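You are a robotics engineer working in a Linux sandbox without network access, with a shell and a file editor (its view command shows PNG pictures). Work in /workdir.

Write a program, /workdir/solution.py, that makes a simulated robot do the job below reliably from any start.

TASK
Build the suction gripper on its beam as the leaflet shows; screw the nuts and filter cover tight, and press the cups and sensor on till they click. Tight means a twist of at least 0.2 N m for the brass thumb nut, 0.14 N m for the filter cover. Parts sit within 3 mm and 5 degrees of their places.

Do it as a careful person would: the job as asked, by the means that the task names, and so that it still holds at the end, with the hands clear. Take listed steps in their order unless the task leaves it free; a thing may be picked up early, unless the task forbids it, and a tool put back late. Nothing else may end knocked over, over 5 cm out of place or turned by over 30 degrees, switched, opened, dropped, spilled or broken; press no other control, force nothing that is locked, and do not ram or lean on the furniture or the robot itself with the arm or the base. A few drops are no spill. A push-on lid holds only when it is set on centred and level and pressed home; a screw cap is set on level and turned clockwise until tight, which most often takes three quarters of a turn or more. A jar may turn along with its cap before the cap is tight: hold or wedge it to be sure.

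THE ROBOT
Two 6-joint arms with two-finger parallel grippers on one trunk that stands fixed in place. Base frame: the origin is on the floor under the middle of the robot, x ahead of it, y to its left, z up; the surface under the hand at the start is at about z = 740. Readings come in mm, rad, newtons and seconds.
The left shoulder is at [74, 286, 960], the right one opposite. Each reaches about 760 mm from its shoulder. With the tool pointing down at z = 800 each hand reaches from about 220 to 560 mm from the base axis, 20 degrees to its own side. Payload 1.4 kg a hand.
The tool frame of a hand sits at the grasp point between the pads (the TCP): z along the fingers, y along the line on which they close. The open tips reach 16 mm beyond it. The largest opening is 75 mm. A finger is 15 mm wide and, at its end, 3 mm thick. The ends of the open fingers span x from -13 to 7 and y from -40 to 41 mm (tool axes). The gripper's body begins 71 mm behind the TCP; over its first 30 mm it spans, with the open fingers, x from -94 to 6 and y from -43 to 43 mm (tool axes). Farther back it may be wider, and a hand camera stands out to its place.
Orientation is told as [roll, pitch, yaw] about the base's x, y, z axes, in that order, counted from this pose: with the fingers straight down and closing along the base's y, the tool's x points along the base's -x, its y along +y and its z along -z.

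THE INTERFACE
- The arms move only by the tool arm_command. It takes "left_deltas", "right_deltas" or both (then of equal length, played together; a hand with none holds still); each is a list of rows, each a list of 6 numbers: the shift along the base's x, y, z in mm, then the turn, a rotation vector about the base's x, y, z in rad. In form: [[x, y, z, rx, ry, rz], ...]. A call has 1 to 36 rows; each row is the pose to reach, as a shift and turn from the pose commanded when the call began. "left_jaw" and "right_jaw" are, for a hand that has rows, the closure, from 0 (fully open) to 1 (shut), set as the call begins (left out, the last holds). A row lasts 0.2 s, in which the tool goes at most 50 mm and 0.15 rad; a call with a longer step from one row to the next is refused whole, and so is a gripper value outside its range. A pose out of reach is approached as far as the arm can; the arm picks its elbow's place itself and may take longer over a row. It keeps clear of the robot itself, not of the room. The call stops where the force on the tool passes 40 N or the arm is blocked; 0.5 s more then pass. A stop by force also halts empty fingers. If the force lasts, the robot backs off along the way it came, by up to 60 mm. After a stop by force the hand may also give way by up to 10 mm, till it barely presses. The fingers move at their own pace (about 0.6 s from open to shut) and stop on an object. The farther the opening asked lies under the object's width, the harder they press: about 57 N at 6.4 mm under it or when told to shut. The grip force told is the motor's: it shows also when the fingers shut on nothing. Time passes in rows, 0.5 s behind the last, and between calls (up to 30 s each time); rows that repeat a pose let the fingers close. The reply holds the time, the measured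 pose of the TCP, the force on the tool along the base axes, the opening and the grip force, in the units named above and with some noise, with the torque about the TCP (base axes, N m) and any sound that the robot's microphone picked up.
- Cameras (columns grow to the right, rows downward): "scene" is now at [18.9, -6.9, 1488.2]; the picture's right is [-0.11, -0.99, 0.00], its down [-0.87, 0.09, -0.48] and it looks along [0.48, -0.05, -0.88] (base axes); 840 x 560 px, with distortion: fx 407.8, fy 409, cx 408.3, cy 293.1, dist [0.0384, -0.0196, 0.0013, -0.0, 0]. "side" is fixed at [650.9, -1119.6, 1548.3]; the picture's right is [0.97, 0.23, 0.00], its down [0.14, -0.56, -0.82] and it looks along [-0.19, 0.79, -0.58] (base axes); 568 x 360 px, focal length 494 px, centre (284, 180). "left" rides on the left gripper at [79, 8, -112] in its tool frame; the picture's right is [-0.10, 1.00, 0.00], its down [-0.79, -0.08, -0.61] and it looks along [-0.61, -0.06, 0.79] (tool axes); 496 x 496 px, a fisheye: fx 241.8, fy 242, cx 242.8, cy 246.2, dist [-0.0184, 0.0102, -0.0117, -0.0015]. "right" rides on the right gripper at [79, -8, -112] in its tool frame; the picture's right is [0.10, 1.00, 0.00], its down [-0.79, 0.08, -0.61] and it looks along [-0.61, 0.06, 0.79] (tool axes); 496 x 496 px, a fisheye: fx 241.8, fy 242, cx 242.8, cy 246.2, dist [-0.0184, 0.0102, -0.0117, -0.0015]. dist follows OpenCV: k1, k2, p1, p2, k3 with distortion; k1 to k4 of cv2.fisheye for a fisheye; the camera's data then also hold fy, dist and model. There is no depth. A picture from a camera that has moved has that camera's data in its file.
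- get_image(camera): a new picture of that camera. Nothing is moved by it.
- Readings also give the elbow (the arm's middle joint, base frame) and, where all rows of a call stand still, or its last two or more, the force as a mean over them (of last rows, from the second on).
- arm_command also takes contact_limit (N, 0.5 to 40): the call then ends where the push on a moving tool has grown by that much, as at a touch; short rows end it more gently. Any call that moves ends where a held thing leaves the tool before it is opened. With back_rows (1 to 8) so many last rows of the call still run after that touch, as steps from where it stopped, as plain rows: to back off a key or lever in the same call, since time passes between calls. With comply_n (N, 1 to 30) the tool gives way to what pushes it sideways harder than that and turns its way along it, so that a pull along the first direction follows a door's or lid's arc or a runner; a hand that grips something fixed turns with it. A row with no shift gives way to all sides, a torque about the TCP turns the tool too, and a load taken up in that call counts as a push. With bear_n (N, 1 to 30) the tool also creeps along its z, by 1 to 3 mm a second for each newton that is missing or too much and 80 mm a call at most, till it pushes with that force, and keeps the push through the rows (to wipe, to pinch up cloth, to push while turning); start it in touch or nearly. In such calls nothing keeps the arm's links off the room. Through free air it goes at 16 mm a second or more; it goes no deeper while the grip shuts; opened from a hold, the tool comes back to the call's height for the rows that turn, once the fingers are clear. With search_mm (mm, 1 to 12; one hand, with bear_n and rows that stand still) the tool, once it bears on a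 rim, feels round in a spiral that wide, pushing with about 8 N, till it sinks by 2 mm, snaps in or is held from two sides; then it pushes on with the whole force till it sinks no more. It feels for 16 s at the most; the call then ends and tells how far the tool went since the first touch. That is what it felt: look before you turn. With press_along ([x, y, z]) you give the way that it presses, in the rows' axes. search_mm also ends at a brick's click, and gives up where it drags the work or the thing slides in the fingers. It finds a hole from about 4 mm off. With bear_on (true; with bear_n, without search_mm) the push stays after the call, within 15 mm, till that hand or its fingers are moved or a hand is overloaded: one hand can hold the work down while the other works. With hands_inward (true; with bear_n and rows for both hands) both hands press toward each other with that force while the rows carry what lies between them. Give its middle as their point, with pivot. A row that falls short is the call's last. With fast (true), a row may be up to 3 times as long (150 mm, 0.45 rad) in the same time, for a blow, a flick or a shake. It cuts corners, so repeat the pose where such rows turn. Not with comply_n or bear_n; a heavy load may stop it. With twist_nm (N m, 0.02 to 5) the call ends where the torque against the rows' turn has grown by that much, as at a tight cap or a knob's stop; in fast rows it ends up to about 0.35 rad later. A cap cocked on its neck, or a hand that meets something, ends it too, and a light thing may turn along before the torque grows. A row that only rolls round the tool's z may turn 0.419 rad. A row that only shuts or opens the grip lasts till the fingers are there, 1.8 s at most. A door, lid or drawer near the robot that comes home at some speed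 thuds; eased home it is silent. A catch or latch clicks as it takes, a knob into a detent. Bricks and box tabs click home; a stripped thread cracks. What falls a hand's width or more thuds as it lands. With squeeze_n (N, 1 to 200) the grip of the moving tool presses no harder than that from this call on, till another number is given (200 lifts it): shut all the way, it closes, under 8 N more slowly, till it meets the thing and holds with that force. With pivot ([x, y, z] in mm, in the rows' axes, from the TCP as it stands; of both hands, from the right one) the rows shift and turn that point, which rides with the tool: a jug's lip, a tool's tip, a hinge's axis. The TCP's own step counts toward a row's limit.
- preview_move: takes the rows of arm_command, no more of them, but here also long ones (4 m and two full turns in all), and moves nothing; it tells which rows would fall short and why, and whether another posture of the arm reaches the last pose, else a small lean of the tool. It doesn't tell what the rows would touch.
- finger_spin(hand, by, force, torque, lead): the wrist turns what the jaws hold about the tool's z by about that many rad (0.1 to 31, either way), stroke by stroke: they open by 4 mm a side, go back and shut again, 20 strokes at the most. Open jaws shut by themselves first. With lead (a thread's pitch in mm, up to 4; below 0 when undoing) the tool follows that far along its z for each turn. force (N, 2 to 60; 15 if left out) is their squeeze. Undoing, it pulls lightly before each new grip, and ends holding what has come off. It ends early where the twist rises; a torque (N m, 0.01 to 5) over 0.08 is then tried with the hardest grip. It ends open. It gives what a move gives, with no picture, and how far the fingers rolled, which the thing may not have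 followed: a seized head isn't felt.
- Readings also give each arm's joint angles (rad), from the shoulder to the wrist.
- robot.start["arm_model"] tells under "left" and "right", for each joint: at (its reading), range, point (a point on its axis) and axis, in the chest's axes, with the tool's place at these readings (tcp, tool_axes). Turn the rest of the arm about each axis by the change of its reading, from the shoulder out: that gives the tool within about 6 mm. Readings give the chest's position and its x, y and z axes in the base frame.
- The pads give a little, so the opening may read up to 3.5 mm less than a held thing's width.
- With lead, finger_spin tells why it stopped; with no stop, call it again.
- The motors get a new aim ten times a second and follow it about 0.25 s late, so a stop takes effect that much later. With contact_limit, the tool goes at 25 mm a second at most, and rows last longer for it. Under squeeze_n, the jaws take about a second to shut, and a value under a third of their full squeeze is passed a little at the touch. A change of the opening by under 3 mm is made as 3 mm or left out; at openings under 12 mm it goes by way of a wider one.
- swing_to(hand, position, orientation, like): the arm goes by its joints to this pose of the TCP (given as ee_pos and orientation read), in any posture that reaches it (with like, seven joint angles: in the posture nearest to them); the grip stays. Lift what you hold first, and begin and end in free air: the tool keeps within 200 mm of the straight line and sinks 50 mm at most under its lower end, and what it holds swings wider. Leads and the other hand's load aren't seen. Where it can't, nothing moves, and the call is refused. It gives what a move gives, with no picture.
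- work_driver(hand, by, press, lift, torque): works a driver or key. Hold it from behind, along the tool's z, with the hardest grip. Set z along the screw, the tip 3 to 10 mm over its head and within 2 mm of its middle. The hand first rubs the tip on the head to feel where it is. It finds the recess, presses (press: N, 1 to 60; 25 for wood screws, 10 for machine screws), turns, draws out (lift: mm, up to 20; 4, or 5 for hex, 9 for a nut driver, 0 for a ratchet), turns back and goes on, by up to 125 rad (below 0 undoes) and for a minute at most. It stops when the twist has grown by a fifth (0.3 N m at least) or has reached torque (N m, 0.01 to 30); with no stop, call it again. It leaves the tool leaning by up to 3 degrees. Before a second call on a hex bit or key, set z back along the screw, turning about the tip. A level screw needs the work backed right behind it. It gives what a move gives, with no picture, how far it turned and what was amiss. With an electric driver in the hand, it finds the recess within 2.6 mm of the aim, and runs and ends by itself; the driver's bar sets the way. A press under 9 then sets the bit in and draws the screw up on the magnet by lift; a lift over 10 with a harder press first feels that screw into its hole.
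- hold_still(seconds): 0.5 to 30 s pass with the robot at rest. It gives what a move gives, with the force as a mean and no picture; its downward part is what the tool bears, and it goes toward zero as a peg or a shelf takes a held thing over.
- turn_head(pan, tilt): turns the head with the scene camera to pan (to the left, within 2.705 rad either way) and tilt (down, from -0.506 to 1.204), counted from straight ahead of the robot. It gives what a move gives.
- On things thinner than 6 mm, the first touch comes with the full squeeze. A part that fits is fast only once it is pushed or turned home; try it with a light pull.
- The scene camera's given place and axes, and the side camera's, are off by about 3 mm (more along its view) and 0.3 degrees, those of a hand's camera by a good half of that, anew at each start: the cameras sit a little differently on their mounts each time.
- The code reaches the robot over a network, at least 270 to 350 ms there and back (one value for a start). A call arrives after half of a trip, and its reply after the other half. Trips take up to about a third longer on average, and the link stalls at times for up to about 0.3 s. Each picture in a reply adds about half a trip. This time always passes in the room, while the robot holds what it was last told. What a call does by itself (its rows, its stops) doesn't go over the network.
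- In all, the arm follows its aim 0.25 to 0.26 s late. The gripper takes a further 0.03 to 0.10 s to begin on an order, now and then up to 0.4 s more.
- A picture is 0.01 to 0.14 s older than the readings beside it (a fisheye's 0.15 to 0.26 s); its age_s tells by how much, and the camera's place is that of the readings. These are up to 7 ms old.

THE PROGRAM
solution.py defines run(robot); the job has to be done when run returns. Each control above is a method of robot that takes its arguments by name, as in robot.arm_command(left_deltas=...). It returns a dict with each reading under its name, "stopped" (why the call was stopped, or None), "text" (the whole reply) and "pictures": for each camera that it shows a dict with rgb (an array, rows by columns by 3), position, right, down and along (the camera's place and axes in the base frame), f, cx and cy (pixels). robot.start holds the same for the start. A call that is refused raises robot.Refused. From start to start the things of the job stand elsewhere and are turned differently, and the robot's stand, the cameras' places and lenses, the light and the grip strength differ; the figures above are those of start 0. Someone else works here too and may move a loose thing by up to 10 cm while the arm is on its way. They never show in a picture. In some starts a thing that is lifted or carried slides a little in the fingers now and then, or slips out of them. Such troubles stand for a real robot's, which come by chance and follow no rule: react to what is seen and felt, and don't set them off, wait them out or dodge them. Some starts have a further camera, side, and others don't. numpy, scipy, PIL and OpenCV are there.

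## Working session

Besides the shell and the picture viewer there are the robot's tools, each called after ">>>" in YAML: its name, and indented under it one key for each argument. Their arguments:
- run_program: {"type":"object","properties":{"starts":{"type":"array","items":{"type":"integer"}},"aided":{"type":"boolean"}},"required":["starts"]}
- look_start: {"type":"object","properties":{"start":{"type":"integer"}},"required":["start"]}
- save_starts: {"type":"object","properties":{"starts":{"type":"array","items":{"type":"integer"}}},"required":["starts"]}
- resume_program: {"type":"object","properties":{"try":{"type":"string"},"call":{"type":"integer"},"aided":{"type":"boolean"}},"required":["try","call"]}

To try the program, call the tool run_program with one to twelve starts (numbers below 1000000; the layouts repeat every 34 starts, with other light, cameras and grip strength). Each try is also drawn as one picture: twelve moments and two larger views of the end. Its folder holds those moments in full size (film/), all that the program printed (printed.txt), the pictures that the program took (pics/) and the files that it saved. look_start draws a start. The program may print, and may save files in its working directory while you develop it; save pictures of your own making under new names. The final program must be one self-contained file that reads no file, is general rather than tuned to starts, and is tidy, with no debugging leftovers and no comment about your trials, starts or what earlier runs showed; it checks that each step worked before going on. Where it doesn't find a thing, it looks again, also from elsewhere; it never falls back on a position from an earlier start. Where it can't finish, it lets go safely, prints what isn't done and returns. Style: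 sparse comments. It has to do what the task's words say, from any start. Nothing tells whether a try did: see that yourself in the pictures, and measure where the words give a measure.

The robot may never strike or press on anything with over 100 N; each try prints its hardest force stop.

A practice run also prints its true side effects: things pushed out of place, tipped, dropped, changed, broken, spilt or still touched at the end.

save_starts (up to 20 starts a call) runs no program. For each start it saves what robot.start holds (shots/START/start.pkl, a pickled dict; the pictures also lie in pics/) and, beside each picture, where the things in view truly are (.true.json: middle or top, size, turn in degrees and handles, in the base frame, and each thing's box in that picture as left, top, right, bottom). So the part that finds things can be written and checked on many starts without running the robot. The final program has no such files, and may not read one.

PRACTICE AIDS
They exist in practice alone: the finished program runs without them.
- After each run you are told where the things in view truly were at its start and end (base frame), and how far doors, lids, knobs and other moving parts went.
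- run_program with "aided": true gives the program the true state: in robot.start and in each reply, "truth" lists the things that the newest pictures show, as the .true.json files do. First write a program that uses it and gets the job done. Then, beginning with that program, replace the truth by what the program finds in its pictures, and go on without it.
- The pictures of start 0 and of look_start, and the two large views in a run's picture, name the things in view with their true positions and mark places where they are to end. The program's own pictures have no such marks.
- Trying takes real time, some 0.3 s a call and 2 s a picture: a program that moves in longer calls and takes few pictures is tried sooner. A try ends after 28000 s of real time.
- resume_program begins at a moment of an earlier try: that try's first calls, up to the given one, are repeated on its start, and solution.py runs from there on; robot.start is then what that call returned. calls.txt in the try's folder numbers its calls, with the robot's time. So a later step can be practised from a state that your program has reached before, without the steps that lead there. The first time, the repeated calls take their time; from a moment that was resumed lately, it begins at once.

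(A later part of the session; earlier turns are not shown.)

```bash
cd /workdir; wc -l src/*; cat src/30_arm.py
```

```text
   189 src/00_geom.py
   409 src/10_vision.py
   116 src/20_models.py
   425 src/30_arm.py
   294 src/40_world.py
   368 src/50_plan.py
   768 src/60_job.py
  2569 total


# ---------------------------------------------------------------- an arm

FLEX = np.array([0, 1.2, -2.0, 10.0, 0, 0]) * 1e-3          # rad per N m, between reading and link
BACKLASH = np.array([3.3, 1.7, 0.3, 1.4, 3.3, 2.5]) * 1e-3
INWARD = rad(70)                                            # the trunk stops the first joint soon after
STIFFNESS = np.array([80.0, 80.0, 80.0, 10.0, 10.0, 10.0])  # N m per rad
# What is learnt of an arm: joint offsets, their local drift, its base's shift against the beam, its camera's turn.
ERROR_SPREAD = np.r_[rad([1.7, 1.0, 1.0, 2.8, 1.6, 3.6]), np.array([1.5, 2, 2, 3, 2.5, 2.5]) * 1e-3, 9, 7, 1.5, [0.003] * 3]
LEAD_SPREAD = np.array([2.1, 2.8, 3.5, 5.6, 5.0, 4.2]) * 1e-3
PULSE_GAIN = np.array([0.6, 0.7, 0.6, 0.45, 0.45, 0.5])
PULSE_NOISE = np.array([1.5, 3.0, 4.0, 2.0, 1.5, 2.0]) * 1e-3
PRESSES = (17, 21, 25, 29)                                  # N, for a push fit
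PARK = np.array([270.0, 330, 980])                          # of the left hand

# Outline of the open right gripper as its camera sees it: segments in tool axes.
GRIPPER_OUTLINE = np.array([
    [11.4, 56.2, -57.3, 10.1, 42.6, -20.8], [9.7, 41.3, -15.8, 7.9, 38.7, 8.7], [-4.4, 36.5, 13.6, -43.9, 36.3, -43.2],
    [4.7, 37.4, 14.7, -1.1, 37.5, 15.3], [-21.2, 51.8, -69.5, 15.2, 52.4, -69.0], [9.7, -44.0, -20.6, 12.0, -55.9, -55.2],
    [7.6, -39.5, 8.6, 9.3, -42.7, -15.9], [-35.1, -36.9, -32.9, -1.3, -35.8, 9.4], [11.9, -56.1, -58.0, 12.9, -55.4, -73.3],
    [2.2, 18.7, -72.2, 1.2, -0.8, -71.8], [9.3, -6.3, -66.0, 9.3, -24.2, -66.0], [-4.6, -2.0, -67.4, -4.6, -1.7, -60.4],
]).reshape(-1, 2, 3)

# A finger from its inner face outward: (z, x from, x to, thickness).
FINGER = np.array([(16, -3, 7, 2), (8, -8, 8, 3), (-20, -28, 10, 6.5), (-48, -47, 11.5, 15), (-58, -75, 12, 19),
                   (-72, -94, 13, 19)], float)


def gripper_hulls(opening):
    """Convex pieces of the gripper, in tool axes."""
    hulls = [corners((13, -94), (-46, 46), (-65, -100)), corners((-10, -75), (-32, 32), (-100, -200))]
    for s in (-1, 1):
        rings = [corners((x0, x1), s * (opening / 2 + np.array([0, thick])), [z]) for z, x0, x1, thick in FINGER]
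        hulls += [np.vstack(pair) for pair in zip(rings, rings[1:])]
    return hulls


def nominal_mount(side):
    along = unit([-0.6117, 0.0594 * side, 0.7888])
    right = np.array([0.0976 * side, 0.9952, 0])
    right = unit(right - along * (along @ right))
    return pose(np.c_[right, np.cross(along, right), along], [78.5, -7.8 * side, -112.3])


def blend(A, B, t, turn=None):
    """Pose between A and B; a tool that closes level keeps doing so."""
    turn = wrap(yaw_of(B) - yaw_of(A)) if turn is None else turn
    rest = logm((rz(turn) @ A[:3, :3]).T @ B[:3, :3])
    return pose(rz(turn * t) @ A[:3, :3] @ expm(rest * t), A[:3, 3] * (1 - t) + B[:3, 3] * t)


class Arm:
    """Moves one arm by its true pose, working against the friction of each joint."""

    def __init__(self, robot, name):
        self.robot, self.name = robot, name
        self.errors, self.doubt = np.zeros(18), np.diag(ERROR_SPREAD**2)
        self.play, self.seat = np.zeros(6), nominal_mount(SIDE[name])
        self.band_trim, self.sag_trim, self.pulse_trim = np.zeros(6), np.zeros(6), np.zeros((2, 6))
        self.travel, self.snaps, self.slip, self.barred, self.failures = np.zeros(6), 0, None, [], []
        self.q = self.joints(robot.start)
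        self.take(robot.start)
        self.lead_doubt = np.diag(np.r_[np.zeros(6), LEAD_SPREAD, LEAD_SPREAD]**2)
        self.reset_aim(0.5)

    def reset_aim(self, spread, strain=0.0):
        """Takes the measured pose for the commanded one, with so many mm of doubt."""
        self.aim = forward(self.name, self.q + strain)
        self.lead_doubt[:6], self.lead_doubt[:, :6] = 0, 0
        self.lead_doubt[:6, :6] = np.diag(spread * np.repeat([1, 0.004], 3))**2

    def joints(self, reply):
        return np.delete(reply[self.name + "_joint angles"], 2)

    def take(self, reply):
        q = self.joints(reply)
        self.play = np.clip(self.play + (q - self.q) / BACKLASH, -1, 1)
        self.travel += abs(q - self.q)
        self.q, self.reply = q, reply
        self.snaps += any(sound in str(reply.get("heard")) for sound in ("snap", "click"))
        self.opening = reply[self.name + "_opening"]
        self.force = np.array(reply.get(self.name + "_mean force", reply[self.name + "_contact_force"]))
        self.load = jacobian(self.name, q).T @ np.r_[1e-3 * self.force, reply[self.name + "_torque"]]

    @property
    def offset(self):
        return self.errors[:6] + self.errors[6:12]

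    @property
    def base(self):
        return self.errors[12:15]

    @property
    def mount(self):
        return self.seat @ pose(expm(self.errors[15:]))

    @property
    def link_angles(self):
        return self.q + self.offset + FLEX * gravity(self.name, self.q) - BACKLASH * self.play

    @property
    def tool(self):
        return shifted(forward(self.name, self.link_angles), self.base)

    def jacobian(self, point):
        return jacobian(self.name, self.link_angles, point - self.base)

    def reading_for(self, T):
        q = inverse(self.name, shifted(T, -self.base))
        return q - self.offset - FLEX * gravity(self.name, q)

    def slack(self, T):
        """How far the nearest joint is from its limit at these poses, or the hand from the parked one."""
        q = inverse(self.name, shifted(T, -self.base))
        limits = np.minimum(q - self.offset - Q_MIN, Q_MAX - q + self.offset).min(-1)
        limits = np.minimum(limits, norm(T[..., :2, 3] - PARK[:2] * [1, SIDE[self.name]], axis=-1) / 200 - 0.8)
        for barred in self.barred:
            limits = np.minimum(limits, norm(q - self.offset - barred, axis=-1))
        return np.minimum(limits, np.minimum(q[..., 2] - Q_MIN[2], 2.5 * (INWARD - q[..., 0])))

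    def friction(self, q):
        """Half width of each joint's dead band, and the command offset at its middle."""
        load = gravity(self.name, q)
        band = np.array([6.5, 10, 5, 22, 18, 14]) + np.array([0, 2.3, 2.7, 8, 8, 8]) * abs(load)
        return band * 1e-3, self.sag_trim - np.array([0, 0.5, 0.8, 4, 4, 4]) * load * 1e-3

    def send(self, commands, opening=None, resumes=2, **options):
        """Plays joint commands, one a row. A stop for a slip in the fingers is noted, and the move goes on."""
        poses = []
        for q in commands:
            T, before = forward(self.name, np.clip(q, Q_MIN + 0.005, Q_MAX - 0.005)), poses[-1] if poses else self.aim
            step = gap(before, T)
            n = int(max(norm(step[:3]) / 49, norm(step[3:]) / 0.145) / (3 if options.get("fast") else 1)) + 1
            poses += [twist(step * (k + 1) / n, before[:3, 3]) @ before for k in range(n)]
        if opening is not None:
            options[self.name + "_jaw"] = float(np.clip(1 - opening / 75, 0, 1))
        for i in range(0, len(poses), 36):
            rows = [gap(self.aim, T).tolist() for T in poses[i:i + 36]]
            reply = self.robot.arm_command(**{self.name + "_deltas": rows}, **options)
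            self.take(reply)
            if reply["stopped"]:
                self.reset_aim(4.0)
                if "left the tool" in reply["stopped"] and resumes:
                    self.slip = self.tool[:3, 3]
                    nearest = norm(np.array(commands) - self.q, axis=1).argmin()
                    return self.send(commands[nearest:], None, resumes - 1, **options)
                break
            if any("out of reach" in key for key in reply):
                self.barred = self.barred[-3:] + [self.q]
                self.reset_aim(6.0, -self.load / STIFFNESS)
                raise Trouble(f"the {self.name} arm fell short")
            self.aim = poses[i:i + 36][-1]
        return reply

    def rest_command(self):
        return self.q + self.friction(self.q)[1]

    def commands_for(self, poses):
        """Commands that lead each joint by its friction, the readings they should give and the ways they end in."""
        commands, way, last = [], np.zeros(6), self.q - BACKLASH * self.play
        for T in poses:
            q = self.reading_for(T)
            way = np.clip(way + (q - last) / 0.002, -1, 1)
            band, sag = self.friction(q)
            commands.append(q + sag + way * (band + self.band_trim + BACKLASH))
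            last = q
        return commands, last + way * BACKLASH, way

    def route(self, targets, speed):
        """Poses a row apart through the targets, easing in and out."""
        poses = [self.tool] + list(targets)
        steps = [gap(a, b) for a, b in zip(poses, poses[1:])]
        knots = np.cumsum([0] + [max(norm(s[:3]), 330 * norm(s[3:]), 1e-3) for s in steps])
        n = int(knots[-1] / (0.2 * speed) * 1.3) + 2
        t = np.arange(1, n + 1) / n
        places = np.interp((t - 0.3 * np.sin(2 * np.pi * t) / (2 * np.pi)) * knots[-1], knots, np.arange(len(knots)))
        spans = np.minimum(places.astype(int), len(steps) - 1)
        return [blend(poses[k], poses[k + 1], u - k) for k, u in zip(spans, places)]

    def glide(self, *targets, speed=200, opening=None, free=True, again=True):
        before = self.q
        commands, goal, way = self.commands_for(self.route(targets, speed))
        stretched = goal[2] < 0.62     # a nearly straight elbow follows late
        reply = self.send(commands + commands[-1:] * (2 + 3 * stretched) + [goal + self.friction(goal)[1]] * (1 + stretched), opening)
        if reply["stopped"] or (free and self.force[2] > 9):
            raise Trouble(f"the {self.name} hand met something")
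        if free and not self.learn(goal, way * (abs(goal - before) > 0.02) * (abs(way) > 0.9)) and again:
            self.glide(targets[-1], speed=60, again=False)

    def learn(self, goal, way):
        """Kalman update of the commanded pose and the friction from where the joints came to rest. False if far off."""
        turn = np.eye(6)
        turn[3:, 3:] = R = self.aim[:3, :3]
        H = np.c_[np.linalg.solve(jacobian(self.name, self.q), turn), -np.diag(way), -np.eye(6)]
        P = self.lead_doubt + np.diag(np.r_[np.zeros(6), LEAD_SPREAD, LEAD_SPREAD] * 0.15)**2
        miss, noise = self.q - goal, np.where(way == 0, 0.1, 0.7 * LEAD_SPREAD)
        near = (abs(miss) < self.friction(goal)[0] + 0.025 + 0.015 * np.eye(6)[5] + 0.1 * max(0.9 - goal[2], 0)).all()
        if not near:
            note('  aim lost', 1e3 * miss, way, self.force)
            P[:6, :6] += np.diag(np.repeat([20, 0.08], 3))**2
            noise = np.minimum(noise, self.friction(goal)[0])
        S = H @ P @ H.T + np.diag(noise)**2
        limit = 3 * np.sqrt(np.diag(S))
        K = P @ H.T @ np.linalg.inv(S)
        x, self.lead_doubt = K @ np.clip(miss, -limit, limit), P - K @ H @ P
        self.aim = pose(R @ expm(x[3:6]), self.aim[:3, 3] + x[:3])
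        self.band_trim, self.sag_trim = self.band_trim + x[6:12], self.sag_trim + x[12:]
        return near

    def nudge(self, step):
        """Moves joints by a few mrad with one short pulse of the command."""
        way, before = np.sign(step), self.q
        step = step + BACKLASH * (way - self.play) * abs(way)
        band, sag = self.friction(before)
        kick = way * (1.55 * band + np.where(way > 0, *self.pulse_trim)) + step / PULSE_GAIN
        rest = before + sag
        self.send([rest, rest + kick, rest], fast=True)
        learn = 0.6 * np.clip((step - self.q + before) * way, -0.006, 0.006) / PULSE_GAIN
        self.pulse_trim = np.clip(self.pulse_trim + learn * np.array([way > 0, way < 0]), -0.02, 0.03)
        self.sag_trim = self.sag_trim - 0.8 * np.clip(self.q - before, -0.006, 0.006) * (way == 0)

    def settle(self, target, tolerance=(1.0, 1.0, 1.0, 0.02), point=(0, 0, 0), tries=6, slant=(0, 0)):
        """Brings a point of the tool within the tolerance (ahead, aside, up, turn) of its target, on a slant through it."""
        weight = np.diag(1 / np.r_[tolerance[:3], [tolerance[3]] * 3])
        weight[:2, 2] = -np.divide(slant, tolerance[:2])
        weight[:3, :3] = weight[:3, :3] @ rz(-yaw_of(target))
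        here = pose(None, point)
        for attempt in range(tries + 1):
            error = weight @ gap(self.tool @ here, target @ here)
            if abs(error).max() < 1 or attempt == tries:
                return abs(error).max()
            J = weight @ self.jacobian(apply(self.tool, point))
            plans = []
            for use in map(np.array, itertools.product((0, 1), repeat=6)):
                step = np.linalg.solve((J * use).T @ (J * use) + np.eye(6) * 0.03**-2, (J * use).T @ error)
                noise = (PULSE_NOISE + 0.15 * abs(step)) * use
                plans.append((norm(error - J @ step)**2 + 0.4 * norm(J * noise)**2, step * use))
            cost, step = min(plans, key=lambda plan: plan[0])
            if cost > norm(error)**2 - 0.3:
                return abs(error).max()
            if abs(step).max() > 0.025:
                self.glide(target, speed=60)
            else:
                self.nudge(step)

    def grip(self, opening, rows=3, **options):
        self.send([self.rest_command()] * rows, opening, **options)

    def relax(self):
        self.grip(None, 2)

    def bearing_down(self, commands, point, force, ahead=0.0):
        """The commands with a push added at a point that rides with the tool: downward, and a share of it ahead."""
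        local, push = apply(inv(self.tool), point), 1e-3 * force * (ahead * rz(yaw_of(self.tool))[:, 0] - UP)
        return [q + push @ jacobian(self.name, q, apply(forward(self.name, q), local))[:3] / STIFFNESS for q in commands]

    def dip_commands(self, point, depth):
        """Commands that lower a point by the shoulder alone, which keeps it from straying sideways."""
        band, sag = self.friction(self.q)
        way, drop = np.sign(depth), depth / -self.jacobian(point)[2, 1]
        lead = way * (band[1] + self.band_trim[1]) + BACKLASH[1] * (way - self.play[1])
        return [self.q + sag + np.eye(6)[1] * (lead + drop * k / 3) for k in (1, 2, 3, 3)]

    def slant(self, point):
        """How far a point goes ahead and aside for each mm that the shoulder lifts it."""
        way = self.jacobian(point)[:3, 1] @ rz(yaw_of(self.tool))
        return way[:2] / way[2]

    def twirl(self, target, point, depth, force, angles):
        """Sets a point down and turns to and fro about it under a light push, so that a hole finds its pin."""
        path = np.concatenate([np.linspace(a, b, int(abs(b - a) / 0.1) + 2)[1:] for a, b in zip((0, *angles), angles)])
        commands = self.bearing_down(self.commands_for([turned(target, a, point) for a in path])[0], point, force)
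        self.send(self.dip_commands(point, depth) + commands + commands[-1:], fast=True)

    def push(self, target, point, force):
        commands = self.commands_for(self.route([target], 30))[0]
        commands = [self.bearing_down([q], point, force * (k + 1) / len(commands))[0] for k, q in enumerate(commands)]
        self.send(commands + commands[-1:] * 2)

    def snap_down(self, point):
        """Presses down at a point ever harder, till a snap is heard. Returns whether it was."""
        rest, before, local = self.rest_command(), self.snaps, apply(inv(self.tool), point)
        for force in PRESSES:
            # Each press rises and falls within one call, since a call must not end far from its aim.
            shares = (0.25, 0.5, 0.75, 1, 1, 1, 1, 1, 0.65, 0.3, 0.1, 0.1)
            reply = self.send([self.bearing_down([rest], point, share * force, 0.15)[0] for share in shares], resumes=0)
            note('  force', force, (apply(self.tool, local) - point) @ rz(yaw_of(self.tool)), self.force @ rz(yaw_of(self.tool)))
            if self.snaps > before or reply["stopped"] or norm(apply(self.tool, local) - point) > 12:
                break
        self.unsettle(0.08)
        return self.snaps > before

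    def stroke(self, start, centre, angle, opening, wait, force=0.0, **options):
        """Sets the fingers, waits so many rows for them and turns about the vertical through the centre."""
        n = int(abs(angle) / (0.17 if angle < 0 else 0.24)) + 2
        t = np.arange(1, n + 1) / n
        t = t - 0.2 * np.sin(2 * np.pi * t) / (2 * np.pi)
        commands, goal, _ = self.commands_for([turned(start, angle * u, centre) for u in t])
        commands = self.bearing_down(commands, centre, force)
        rows = [self.rest_command()] * wait + commands + commands[-1:] + [goal + self.friction(goal)[1]]
        return self.send(rows, opening, fast=True, **options)

    def twist_about(self, point):
        """The torque on the tool about the vertical through a point, N m."""
        return self.reply[self.name + "_torque"][2] + 1e-3 * np.cross(self.tool[:3, 3] - point, self.force)[2]

    def picture(self):
        keep = np.ones(18)
        keep[6:12] = np.exp(-self.travel.sum() / 1.5 - 0.15 * np.minimum(self.travel / 0.005, 1))
        self.errors, self.travel = self.errors * keep, np.zeros(6)
        self.doubt = self.doubt * np.outer(keep, keep) + np.diag(ERROR_SPREAD**2 * (1 - keep**2))
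        view = View(self.robot.get_image(camera=self.name)["pictures"][self.name], self.tool @ self.mount)
        for hull in gripper_hulls(self.opening):
            view.hide(apply(self.tool, hull))
        return view

    def sensitivity(self, view):
        """How the arm's errors move things in its picture, and the spread of that twist about the camera."""
        G = np.zeros((6, 18))
        G[:, :6] = G[:, 6:12] = -self.jacobian(view.eye)
        G[:3, 12:15], G[3:, 15:] = -np.eye(3), -view.C[:3, :3]
        return G, G @ self.doubt @ G.T + np.diag([0.3] * 3 + [0.0007] * 3)**2

    def doubt_at(self, view, point):
        """Covariance of where a point appears in a view, from the arm's errors."""
        A = np.c_[np.eye(3), np.cross(np.eye(3), point - view.eye).T]
        return A @ self.sensitivity(view)[1] @ A.T

    def unsettle(self, share):
        self.doubt = self.doubt + np.diag(share * ERROR_SPREAD)**2

    def correct(self, view, G, S, fit):
        self.errors = self.errors + self.doubt @ G.T @ np.linalg.solve(S, fit.x)
        view.C = self.tool @ self.mount

    def calibrate(self, view, marks, others):
        """Kalman update of the arm's errors from the beam and what is fixed on it. Returns the fit's score."""
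        G, S = self.sensitivity(view)
        fit, unsure = view.fit(marks, others, S, (6, 4, 3, 2, 2), view.eye, room=True), np.diag(S)[3:].max() > 0.012**2
        if unsure or (fit.score < 0.62 and fit.count > 150):
            more = np.diag(0.35 * ERROR_SPREAD)**2
            wide = S + G @ more @ G.T + unsure * np.diag([6] * 3 + [0.015] * 3)**2
            best = search_beam(view, marks, others, wide, fit, 20 if unsure else 5 * (fit.score < 0.45))
            note('  search', fit.score, int(fit.count), best.score, int(best.count), deg(best.x - fit.x))
            if best.score > max(fit.score + 0.07 * (not unsure), 0.58):
                self.doubt = self.doubt + more
                self.correct(view, G, wide, best)
                G, S = self.sensitivity(view)
                fit = view.fit(marks, others, S, (4, 3, 2, 2), view.eye, room=True)
        if fit.score < (0.65 if unsure else 0.45) or fit.count < (150 if unsure else 80):
            return 0.0
        self.correct(view, G, S, fit)
        W, PG = np.linalg.inv(S), self.doubt @ G.T
        self.doubt = self.doubt - PG @ (W - W @ np.linalg.solve(fit.info + W, W)) @ PG.T
        self.doubt = (self.doubt + self.doubt.T) / 2
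        return fit.score

    def seat_camera(self, view):
        """Finds how the camera sits on its mount from the outline of the open fingers."""
        side, t = SIDE[self.name], np.linspace(0, 1, 10)[:, None]
        ends = GRIPPER_OUTLINE * [1, side, 1]
        P = (ends[:, :1] * (1 - t) + ends[:, 1:] * t).reshape(-1, 3)
        G = np.repeat(unit(ends[:, 1] - ends[:, 0]), 10, 0) * side
        sigma, x = np.array([2.0] * 3 + [0.003] * 3), np.zeros(6)

        def seat(x):
            return nominal_mount(side) @ pose(expm(x[3:]), x[:3])

        for reach in (10, 7, 4, 3, 2, 2):
            uv, n = view.lens.across(inv(seat(x)), P, G)
            offset, quality = match(view.image, uv, n, np.full((len(P), 3), 1 / 240), reach)
            J = np.stack([((view.lens.project(apply(inv(seat(x + e)), P)) - uv) * n).sum(1) / e.sum()
                          for e in np.diag(sigma * 1e-3)], 1)
            dx = np.zeros(6)
            for _ in range(4):
                w = quality / (1 + ((offset - J @ dx) / max(0.3 * reach, 0.5))**2)**2
                dx = np.linalg.solve((J.T * w) @ J + np.diag(sigma**-2), (J.T * w) @ offset - x / sigma**2)
            x = x + dx
        return np.mean((quality > 0) & (abs(offset - J @ dx) < 0.7)), seat(x)


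def search_beam(view, marks, others, spread, fit, tries):
    """Looks for a better fit of the beam: slid along its length, and from scattered starts."""
    def fitted(start, reaches):
        return view.fit(marks, others, spread, reaches, view.eye, start, room=True)

    def slid(fit):
        for _ in range(2):
            shift = view.displaced(fit.D).slide(marks, others, 36) if fit.score > 0.3 else 0 * UP
            if abs(shift[1]) > 1.5 or (norm(shift) > 4 and fit.score < 0.7):
                fit = max(fit, fitted(fit.x + [*shift, 0, 0, 0], (5, 4, 3, 2, 2)), key=worth)
        return fit

    def worth(fit):
        return fit.score * np.sqrt(fit.count)

    best = slid(fit)
    for start in view.scatter(marks, others, spread, view.eye, tries) if tries and best.score < 0.8 else ():
        best = max(best, slid(fitted(start, (6, 5, 4, 3, 2, 2))), key=worth)
        if best.score > 0.8:
            break
    return best


def find_beam(view):
    """Searches a picture from a fixed camera for the beam. Returns the score and the body."""
    P, G, gauges, weight = view.outline([Body(BEAM, pose(None, (540, 0, TABLE)))], [])
    keep = np.random.default_rng(0).random(len(P)) < weight * 500 / max(weight.sum(), 1)
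    P, G, gauges = P[keep] - (540, 0, TABLE), G[keep], gauges[keep]
    if len(P) < 50:
        return 0.0, None
    image, ys, guesses = cv2.GaussianBlur(view.image, (0, 0), 1.0), np.arange(-120, 121, 6), []
    for yaw, x in itertools.product(rad([-4, -2, 0, 2, 4]), range(380, 720, 3)):
        n = view.lens.across(inv(view.C) @ pose(rz(yaw), (x, 0, TABLE)), P, G)[1]
        uv = view.project(P @ rz(yaw).T + np.c_[0 * ys + x, ys, 0 * ys + TABLE][:, None])
        merit = np.clip(((sample(image, uv + 2 * n) - sample(image, uv - 2 * n)) * gauges).sum(2), -0.3, 0.7).mean(1)
        guesses.append((merit.max(), x, ys[merit.argmax()], yaw))
    found = []
    for _, x, y, yaw in sorted(guesses)[-4:]:
        beam = Body(BEAM, pose(rz(yaw), (x, y, TABLE)))
        fit = view.fit([beam], [], [10, 10, 3, 0.004, 0.004, 0.02], (4, 3, 2, 2, 2))
        T = fit.D @ beam.T
        found.append((fit.score, Body(BEAM, pose(rz(yaw_of(T)), (T[0, 3], T[1, 3], TABLE)))))
    return max(found, key=lambda f: f[0])
```

```bash
cd /workdir; sed -n 1,420p src/60_job.py
```

```text
# ---------------------------------------------------------------- the job

SQUEEZE = {"cross arm": 200, "nut": 30, "cup": 200, "filter": 15, "cover": 25, "sensor": 45}
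CUP_HOLD = 20.5     # opening that holds a cup without closing its bore
# Height over the seat on top of the pin, the drop that tells it has entered, the push and the turns to feel with.
Feel = namedtuple("Feel", "rise drop force angles")
FEEL = {
    "cross arm": Feel(STUD_TOP - BEAM_TOP, 5.0, 3, (0.2, -0.2, 0.1, 0)),
    "nut": Feel(12.5, 3.0, 3, (0.2, -0.15, 0.2, 0)),
    "cup": Feel(NIPPLE_TOP - NIPPLE_FOOT, 2.6, 0, ()),
    "filter": Feel(FILTER_PIN - FILTER_SEAT, 2.5, 3, (0.15, -0.15, 0)),
    "cover": Feel(FILTER_SEAT - COVER_SEAT, -1.5, 3, (0.2, -0.2, 0)),
    "sensor": Feel(SENSOR_PIN - BEAM_TOP, 3.0, 3, (0.07, -0.07, 0.04, 0)),
}
LOOSE_HEIGHT = {"cross arm": 2, "nut": 9, "cup": 6.5, "filter": 2.5, "cover": 9, "sensor": 4.5}   # when just set on
TIGHT = {"nut": 0.2, "cover": 0.14}


class Search:
    """Where a hole may lie from where it is seen, along and across the hand's heading; each miss narrows it."""

    STEP = 0.125
    OFFSETS = np.stack(np.meshgrid(np.arange(-5, 5.1, STEP), np.arange(-3, 3.1, STEP), indexing="ij"), -1)

    def __init__(self, middle, spread, reach):
        self.odds, self.reach = (1 + norm((self.OFFSETS - middle) / spread, axis=-1)**2 / 4)**-3, reach

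    def aim(self):
        return self.OFFSETS[lowest_index(-gaussian_filter(self.odds, 0.7 * np.array(self.reach) / self.STEP))]

    def miss(self, offset):
        self.odds *= 1 - 0.8 * np.exp(-norm((self.OFFSETS - offset) / self.reach, axis=-1)**4)


class Job:
    def __init__(self, robot):
        self.robot, self.arms, self.world = robot, [Arm(robot, name) for name in SIDE], None
        self.unparked, self.active = list(self.arms), None
        self.held = self.hold = self.hold_doubt = self.handle = None
        self.bias, self.sought, self.last_seen, self.attempt = {}, 0, None, None

    # ---- moving

    def park(self, arm):
        target = tool_pose(PARK * [1, -SIDE[arm.name], 1], 0, 0.1)
        if self.world is None:
            arm.glide(target)
        else:
            self.fly(arm, target)
        self.unparked.remove(arm)

    def travel(self, arm, target, opening=None):
        for other in [other for other in self.unparked if other is not arm]:
            self.park(other)
        self.unparked, self.active = [arm], arm
        self.fly(arm, target, opening)

    def approach(self, arm, point, heading, lean):
        """Notes what is being tried, so that another way is preferred if it fails."""
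        self.attempt = arm, (point, heading, lean)

    def fly(self, arm, target, opening=None):
        """Lifts the hand, swings it over whatever lies between and lowers it to the target."""
        start, centre, relief = arm.tool, shoulder(arm.name), Relief(self.world)
        cloud = hand_cloud(arm.name, round(max(arm.opening, opening or 0)))
        if self.held:
            cloud = np.vstack([cloud, apply(self.hold, self.held.shape.edges(UP)[0])])
        a, b = (bearing(T[:3, 3] - centre) for T in (start, target))
        A, B, step = turned(start, -a, centre), turned(target, -b, centre), gap(start, target)
        turn = yaw_of(B) - yaw_of(A)
        shares = np.linspace(0, 1, int(max(norm(step[:3]) / 25, norm(step[3:]) / 0.1, abs(turn) / 0.1)) + 2)
        path = np.array([self.reachable(arm, turned(blend(A, B, t, turn), a + t * (b - a), centre), cloud) for t in shares])
        need = maximum_filter1d(path[:, 2, 3] + 16 - relief.headroom(path, cloud), 5)
        need = np.minimum(np.maximum.accumulate(need), np.maximum.accumulate(need[::-1])[::-1])
        path = [self.reachable(arm, raised(T, max(z - T[2, 3], 0)), cloud) for T, z in zip(path, need)]
        if path[0][2, 3] > start[2, 3] + 8:
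            arm.glide(raised(start, min(25, path[0][2, 3] - start[2, 3])), path[0], speed=110, free=False)
        if path[-1][2, 3] > target[2, 3] + 8:
            arm.glide(*path[1:], opening=opening)
            arm.glide(target, speed=110)
        else:
            arm.glide(*path[1:-1], target, opening=opening)

    def reachable(self, arm, T, cloud):
        """The pose, moved off the wall and toward or from the shoulder as far as it has to be."""
        T = shifted(T, [0, min(self.world.wall - 12 - apply(T, cloud)[:, 1].max(), 0), 0])
        way = unit((T[:3, 3] - shoulder(arm.name)) * [1, 1, 0])
        shifts = np.arange(0, 150, 3).repeat(2) * np.tile([-1, 1], 50)
        poses = shifted(np.tile(T, (len(shifts), 1, 1)), np.outer(shifts, way))
        return poses[np.minimum(arm.slack(poses), 0.12).argmax()]

    def rise(self, arm, height, opening=None, ahead=0.0):
        cloud, start = hand_cloud(arm.name, round(arm.opening)), arm.tool
        arm.glide(shifted(start, [ahead, 0, height / 2]), self.reachable(arm, shifted(start, [ahead, 0, height]), cloud),
                  speed=60, opening=opening, free=False)
        if height > 15 and arm.tool[2, 3] < start[2, 3] + 0.35 * height:
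            raise Trouble(f"the {arm.name} hand is held down")

    # ---- looking

    def follow(self):
        if self.held:
            self.held.T = self.active.tool @ self.hold

    def look(self, arm):
        view = arm.picture()
        view.balance(self.world.beam.p)
        self.follow()
        C0 = view.C
        marks = self.world.marks
        view.score = arm.calibrate(view, marks, self.world.bodies(*marks) + [self.held] * bool(self.held))
        note('look', arm.name, view.score, deg(gap(C0, view.C)))
        self.follow()
        return view

    def find_beam(self):
        score, beam = find_beam(View(self.robot.start["pictures"]["scene"]))
        for pan in (0.0, -0.3, 0.3):
            if score > 0.45:
                break
            for arm in list(self.unparked):
                self.park(arm)
            self.robot.turn_head(pan=pan, tilt=1.0)
            score, beam = find_beam(View(self.robot.get_image(camera="scene")["pictures"]["scene"]))
        note('beam', score, beam and beam.p)
        if score < 0.35:
            raise Trouble("the beam was not found")
        return beam

    def survey(self, shift=0.0):
        """Pictures of the whole table from both hands."""
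        views, beam = [], self.world.beam.p
        for arm in sorted(self.arms, key=lambda arm: arm not in self.unparked):
            side = -SIDE[arm.name]
            stations = [(-150, 170, 960, -0.2, 5), (-190, 310, 940, 0, -8), (-190, 80, 940, -0.3, -8), (-50, 170, 900, -0.9, 25),
                        (-40, 170, 900, 0.6, 25), (10, 310, 920, 0, 12), (0, 90, 910, -0.4, 15)]
            for x, y, z, heading, lean in stations:
                poses = [tool_pose((beam[0] + x, beam[1] + side * y, z), side * (heading + shift), rad(more))
                         for more in range(lean, 50, 3)]
                self.travel(arm, next((T for T in poses if arm.slack(T) > 0.3), max(poses, key=arm.slack)), 75)
                view = self.look(arm)
                snap('survey', view, [self.world.beam])
                view = view if view.score else self.look(arm)
                if view.score:
                    views.append(view)
        if len(views) < 4:
            raise Trouble("the hands' cameras do not find the beam")
        return views

    def begin(self):
        beam = self.find_beam()
        for arm in self.arms:
            score, seat = arm.seat_camera(View(self.robot.start["pictures"][arm.name]))
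            note('seat', arm.name, score)
            arm.seat = seat if score > 0.35 else arm.seat
        if self.arms[0] in self.unparked:
            self.park(self.arms[0])
        self.world = World(beam)
        views = self.survey()
        self.world.map_table(views)
        self.world.search(views)

    def inspect(self, point):
        """Close pictures of a place from three sides."""
        relief, views = Relief(self.world), []
        point = np.r_[point[:2], TABLE + 125]
        tables = [(rate(arm, relief, point, HEADINGS, [75]) + 0.5 * (arm is not self.active), arm) for arm in self.arms]
        costs, arm = min(tables, key=lambda table: table[0].min())
        while not np.isfinite(costs.min()) and point[0] > 200:
            point = point - [25, 0, 0]
            costs = rate(arm, relief, point, HEADINGS, [75])
        costs = costs + 2 * lean_cost(LEANS + rad(18))
        for _ in range(3):
            i, k = lowest_index(costs)
            if np.isfinite(costs[i, k]):
                self.travel(arm, grasp_pose(point, HEADINGS[i], LEANS[k]), 75)
                views.append(self.look(arm))
                snap('inspect', views[-1], self.world.loose + self.world.fitted, self.world.bodies())
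            costs = costs + 10 * np.exp(-(wrap(HEADINGS - HEADINGS[i]) / rad(40))**2)[:, None]
        return views

    def find_missing(self, kind):
        """Looks for lost parts: where one was last seen, then all over the table."""
        def lost():
            return sum(map(self.world.missing, NEEDED))

        def lacking():
            return lost() > self.sought or not any(part.kind == kind for part in self.world.loose)

        if lacking() and self.last_seen is not None:
            self.look_closer(self.inspect(self.last_seen))
        for shift in (0.3, -0.3):
            if lacking():
                self.world.search(self.survey(shift))
            for spot in self.world.suspects()[:2]:
                if lacking():
                    self.look_closer(self.inspect(spot))
        for part in [part for part in self.world.loose if not part.inspected and (part.score < 0.35 or not part.upright)]:
            views, part.inspected = self.inspect(part.centre), True
            self.world.loose.remove(part)
            if not any(norm(found.centre - part.centre) < 30 for found in self.look_closer(views)):
                self.world.loose += [part] * bool(self.world.missing(part.kind))
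        self.sought, self.last_seen = lost(), None

    def look_closer(self, views):
        found = self.world.search(views)
        for part in found:
            part.inspected = True
        return found

    def refit(self, arm, view, part):
        """Fits a loose part anew in a view, or gives it up as lost."""
        S = np.diag([part.doubt, part.doubt, 0.1] + [1e-4 if part.upright else 0.03] * 2
                    + [1e-4 if part.upright and part.kind in ROUND else 0.03 * part.doubt])**2
        S[:3, :3] += arm.doubt_at(view, part.centre)
        others = self.world.around(part)
        fit = view.fit([part], others, S, (6, 4, 3, 2, 2), part.centre)
        S[:2, :2] += 25 * np.eye(2)
        for shift in [0 * UP] + [9 * rz(angle)[:, 0] for angle in HEADINGS[::8]]:
            if fit.score < (0.3 if shift.any() else 0.55):
                wide = view.fit([part], others, S, (14, 10, 6, 4, 3, 2, 2), part.centre, np.r_[shift, 0, 0, 0])
                fit = wide if wide.score > fit.score + 0.12 else fit
        note('  refit', part.kind, fit.score, int(fit.count), deg(fit.x), part.centre)
        snap('refit', view, [part.moved(fit.D)], others)
        if self.world.absent(view, part, fit) or (fit.score < 0.2 and fit.count > 40 and not part.inspected):
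            self.lose(part)
        if fit.score > 0.25 and fit.count > 15:
            part.T, part.doubt = fit.D @ part.T, min(part.doubt, 0.8)
        if self.turn_over(view, part, fit):
            raise Moved(f"the {part.kind} lies the other way up")

    def turn_over(self, view, part, fit):
        """Takes a part to lie end for end if that suits the view far better. Returns whether it does."""
        if part.kind == "sensor" and fit.score > 0.25 and seam(view, part) < -0.04:
            part.T = part.flipped.T
            return True
        if fit.score > 0.5 or part.kind in ("cross arm", "filter", "sensor"):
            return False
        other = part.flipped
        spread = [2, 2, 1.5] + [0.02 if part.upright else 0.1] * 3
        flip = view.fit([other], self.world.around(part), spread, (6, 4, 3, 2, 2), other.centre)
        note('  flipped?', flip.score, int(flip.count))
        if flip.score < max(fit.score + 0.2, 0.5) or flip.count < 40:
            return False
        part.T = flip.D @ other.T
        return True

    def lose(self, part):
        self.world.loose.remove(part)
        self.last_seen = part.centre
        raise Moved(f"the {part.kind} is not where it was")

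    def sight(self, arm, seat=None):
        """Measures how the held part sits in the fingers, and where a cup's pin is. Returns the view."""
        view, part = self.look(arm), self.held
        others, R, across = self.world.around(part), np.kron(np.eye(2), arm.tool[:3, :3]), arm.tool[:3, 1]
        slips = np.array([np.r_[0.7 * UP, 0, 0, 0], np.r_[0.3 * across, 0, 0, 0], np.r_[0, 0, 0, 0.012 * across]])
        S = R @ self.hold_doubt @ R.T + slips.T @ slips + np.diag([0.08] * 3 + [0.003] * 3)**2
        # A cup's size in the picture tells its range poorly, and shows it too far when seen from the side.
        ray = np.r_[unit(part.centre - view.eye), 0, 0, 0] * (part.kind == "cup")
        blur, too_far = 3.0**2 * np.outer(ray, ray), ray * np.interp(-ray[2], [0.36, 0.54, 0.7], [3.3, 2.2, 0.3])
        seen = [Body(IN_HAND[part.kind], part.T)]
        fit = view.fit(seen, others, S + blur, (5, 3, 3, 2), part.centre)
        note('  held', part.kind, fit.score, int(fit.count), deg(fit.x), arm.opening, 'range', ray @ (fit.x - too_far), ray[2])
        if fit.score < (0.72 if part.kind == "cup" else 0.55):
            wide = S + np.diag([1.5] * 3 + [0.02] * 3)**2 + (slips.T * [20, 1, 200]) @ slips
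            starts = [np.r_[0, 0, dz, turn * across] for dz in (0, -4, 4) for turn in (0, -0.15, 0.15)]
            slid = max((view.fit(seen, others, wide + blur, (10, 7, 5, 3, 3, 2), part.centre, x) for x in starts),
                       key=lambda f: f.score)
            note('  slid?', slid.score, int(slid.count), deg(slid.x))
            if slid.score > max(fit.score + 0.12, 0.45) and slid.score * slid.count > fit.score * fit.count:
                fit, S = slid, wide
        snap('held', view, [part.moved(fit.D)], others)
        if self.world.absent(view, part, fit):
            self.held, self.last_seen = None, part.centre if arm.slip is None else arm.slip
            raise Moved(f"the {part.kind} is not in the fingers")
        if fit.score > 0.25:
            W = np.linalg.inv(S + blur)
            part.T = twist(S @ W @ (fit.x - too_far), part.centre) @ part.T
            S = S - S @ (W - W @ np.linalg.solve(fit.info + W, W)) @ S
        flipped = self.turn_over(view, part, fit)
        self.hold, self.hold_doubt, arm.slip = inv(arm.tool) @ part.T, R.T @ S @ R, None
        if flipped:
            raise Moved(f"the {part.kind} is held the other way up")
        if seat is not None and seat.kind == "cup":
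            pin, ray = Body(PIN, pose(None, seat.home[:3, 3])), unit(seat.home[:3, 3] - view.eye)
            pin_fit = max((view.fit([pin], [part], [1.0] * 3 + [1e-4] * 3, (4, 3, 3), start=np.r_[side * across, 0, 0, 0])
                           for side in (0, -1.5, 1.5)), key=lambda f: f.score)
            note('  pin', pin_fit.score, int(pin_fit.count), pin_fit.x[:3] @ rz(yaw_of(arm.tool)))
            if pin_fit.score > 0.55 and pin_fit.count > 8:
                seat.T = shifted(seat.home, pin_fit.x[:3] - ray * (ray @ pin_fit.x[:3]))
        return view

    def touch(self, arm, error):
        """Corrects the hold from a touch that shows the held part to be so much higher than it was thought."""
        up = np.r_[arm.tool[2, :3], 0, 0, 0]
        gain = self.hold_doubt @ up / (up @ self.hold_doubt @ up + 0.5**2)
        self.hold = twist(gain * error, apply(self.hold, self.held.shape.centre)) @ self.hold
        self.hold_doubt = self.hold_doubt - np.outer(gain, up @ self.hold_doubt)

    def measure(self, arm, seat):
        """Fits a part that was set on its seat. Returns its height over the seat, or None where it isn't there."""
        view, others = self.look(arm), self.world.around(seat)
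        spread = [0.6, 0.6, 3, 0.04, 0.04, 1e-4 if seat.kind in ROUND else 0.03]
        if seat.kind == "cross arm":
            spread[3:5] = 0.02, 0.02
        starts = [np.r_[0, 0, dz, 0, 0, 0] for dz in (0, -3, 3)]
        fit = max((view.fit([seat], others, spread, (5, 3, 2, 2), start=x) for x in starts), key=lambda f: f.score)
        snap('measure', view, [seat.moved(fit.D)], others)
        note('  measure', seat.kind, fit.score, int(fit.count), deg(gap(seat.home, fit.D @ seat.T)))
        if self.world.absent(view, seat, fit) or (fit.score < 0.25 and fit.count > 40):
            return None
        seat.T = fit.D @ seat.T if fit.score > 0.25 else seat.T
        return seat.p[2] - seat.home[2, 3]

    # ---- handling

    def review(self, arm, part):
        """Looks at a part that the hand is about to touch, and at its neighbours."""
        view = self.look(arm)
        self.refit(arm, view, part)
        for gone in self.world.recheck(view, part.centre, part):
            self.last_seen = gone.centre
            raise Moved("a part nearby has been moved")

    def pick(self, move):
        part, arm, handle = move.part, move.hold.arm, move.hold.handle

        def grasp():
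            point, headings = closings(part, handle)
            return grasp_pose(point, headings[abs(wrap(headings - move.heading)).argmin()], move.lean, handle.reach, handle.roll)

        def in_sight(height):
            eye = (raised(grasp(), height) @ arm.mount)[:3, 3]
            return np.mean(cast([part] + self.world.around(part), eye, unit(inner - eye))[2] == 0)

        inner = apply(part.T, part.shape.centre + 0.7 * (part.shape.hull - part.shape.centre))
        heights = [h for h in (45, 65, 85, 105) if h == 45 or arm.slack(raised(grasp(), h)) > 0.06]
        over = max(heights, key=lambda h: min(in_sight(h), 0.75))
        cloud = hand_cloud(arm.name, round(move.hold.opening))
        self.approach(arm, move.hold.point, move.heading, move.lean)
        self.travel(arm, self.reachable(arm, raised(grasp(), over), cloud), move.hold.opening)
        for height in (13, 0):
            before = part.centre
            self.review(arm, part)
            if norm(part.centre - before) > 4 and Relief(self.world, [part]).clearance(grasp()[None], cloud)[0] < 1.5:
                raise Moved(f"no room for the fingers at the {part.kind}")
            lead = [raised(grasp(), min(over - 5, 40))] if norm(part.centre - before) > 3 and height else []
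            arm.glide(*lead, raised(grasp(), height), speed=80 if height else 50)
        if arm.settle(grasp(), (1.0, 1.0, 0.8, 0.02), handle.reach) > 5:
            raise Trouble(f"the hand does not get to the {part.kind}")
        note('at grasp', deg(gap(grasp(), arm.tool)))
        soft = part.kind == "cup"
        arm.grip(CUP_HOLD if soft else 0, 6, squeeze_n=SQUEEZE[part.kind])
        for _ in range(3):
            if soft and abs(arm.opening - CUP_HOLD + 0.2) > 0.45:
                arm.grip(CUP_HOLD + 7)
                arm.grip(CUP_HOLD, 5)
        note('closed', arm.opening, arm.reply[arm.name + '_grip_force'], true_of(part))
        if arm.reply[arm.name + "_grip_force"] > 25 if soft else not handle.width - 4.5 < arm.opening < handle.width + 3:
            arm.grip(move.hold.opening)
            part.doubt = 4.0
            raise Trouble(f"the fingers did not take the {part.kind}")
        self.world.loose.remove(part)
        self.held, self.handle, self.hold = part, handle, self.squared(part, handle, inv(arm.tool) @ part.T)
        self.hold_doubt, arm.slip = np.diag([1.4, 0.8, 1.2, 0.02, 0.025, 0.02])**2, None

    @staticmethod
    def squared(part, handle, hold):
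        """A part's pose in the tool's axes once the fingers have centred it and turned it square."""
        R, point = hold[:3, :3], apply(hold, handle.point)
        if handle.axis is None:
            R = expm(-np.arcsin(R[1, 2]) * unit(np.cross(R[:, 2], [0, 1, 0]))) @ R
            R = R @ rz(np.arctan2(-R[1, 0], R[1, 1])) if part.kind in ROUND else R
        else:
            across = R[:, handle.axis] * np.sign(R[1, handle.axis])
            R = expm(np.cross(across, [0, 1, 0])) @ R
        return pose(R, point * [1, 0, 1] - R @ handle.point)

    def release(self, arm, opening):
        arm.relax()
        self.follow()
        self.held = None
        arm.grip(opening, 4)

    def put(self, move):
        arm, part = move.hold.arm, self.held

        def goal(height):
            T = grasp_pose(np.r_[move.spot, TABLE], move.end_heading, move.end_lean, self.handle.reach)
            lowest = min(apply(T @ self.hold, part.shape.hull)[:, 2].min(), apply(T, hand_cloud(arm.name, 30))[:, 2].min() - 1)
            return raised(T, TABLE + height - lowest)

        self.approach(arm, move.spot, move.end_heading, move.end_lean)
        self.travel(arm, goal(20))
        self.sight(arm)
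        arm.glide(goal(2.5), speed=50)
        arm.settle(goal(2), (3, 3, 1, 0.05), GRIP, 3)
        arm.send(arm.dip_commands(apply(arm.tool, GRIP), 3))
        note('put', apply(arm.tool @ self.hold, part.shape.hull)[:, 2].min(), arm.force)
        self.release(arm, move.hold.opening)
        R = part.T[:3, :3]
        if part.kind in ROUND and abs(R[2, 2]) < 0.7:
            R = rz(bearing(R[:, 2])) @ ry(rad(84 if part.kind == "cup" else 90))
        else:
            k = abs(R[2]).argmax()
            axis = np.cross(R[:, k] * np.sign(R[2, k]), UP)
            R = expm(unit(axis) * np.arcsin(norm(axis))) @ R
        swing = 0.6 * (R - part.T[:3, :3]) @ part.shape.centre
        part = self.world.resting(part.kind, R, (part.centre + swing)[:2])
        part.doubt = 3.0
        self.world.loose.append(part)
        self.rise(arm, 40)
        self.refit(arm, self.look(arm), part)
        part.doubt, part.inspected = 2.5, not part.upright

    def goal(self, move, height, offset=(0, 0)):
        """The tool's pose that has the held part over its seat, offset along and across the heading."""
```

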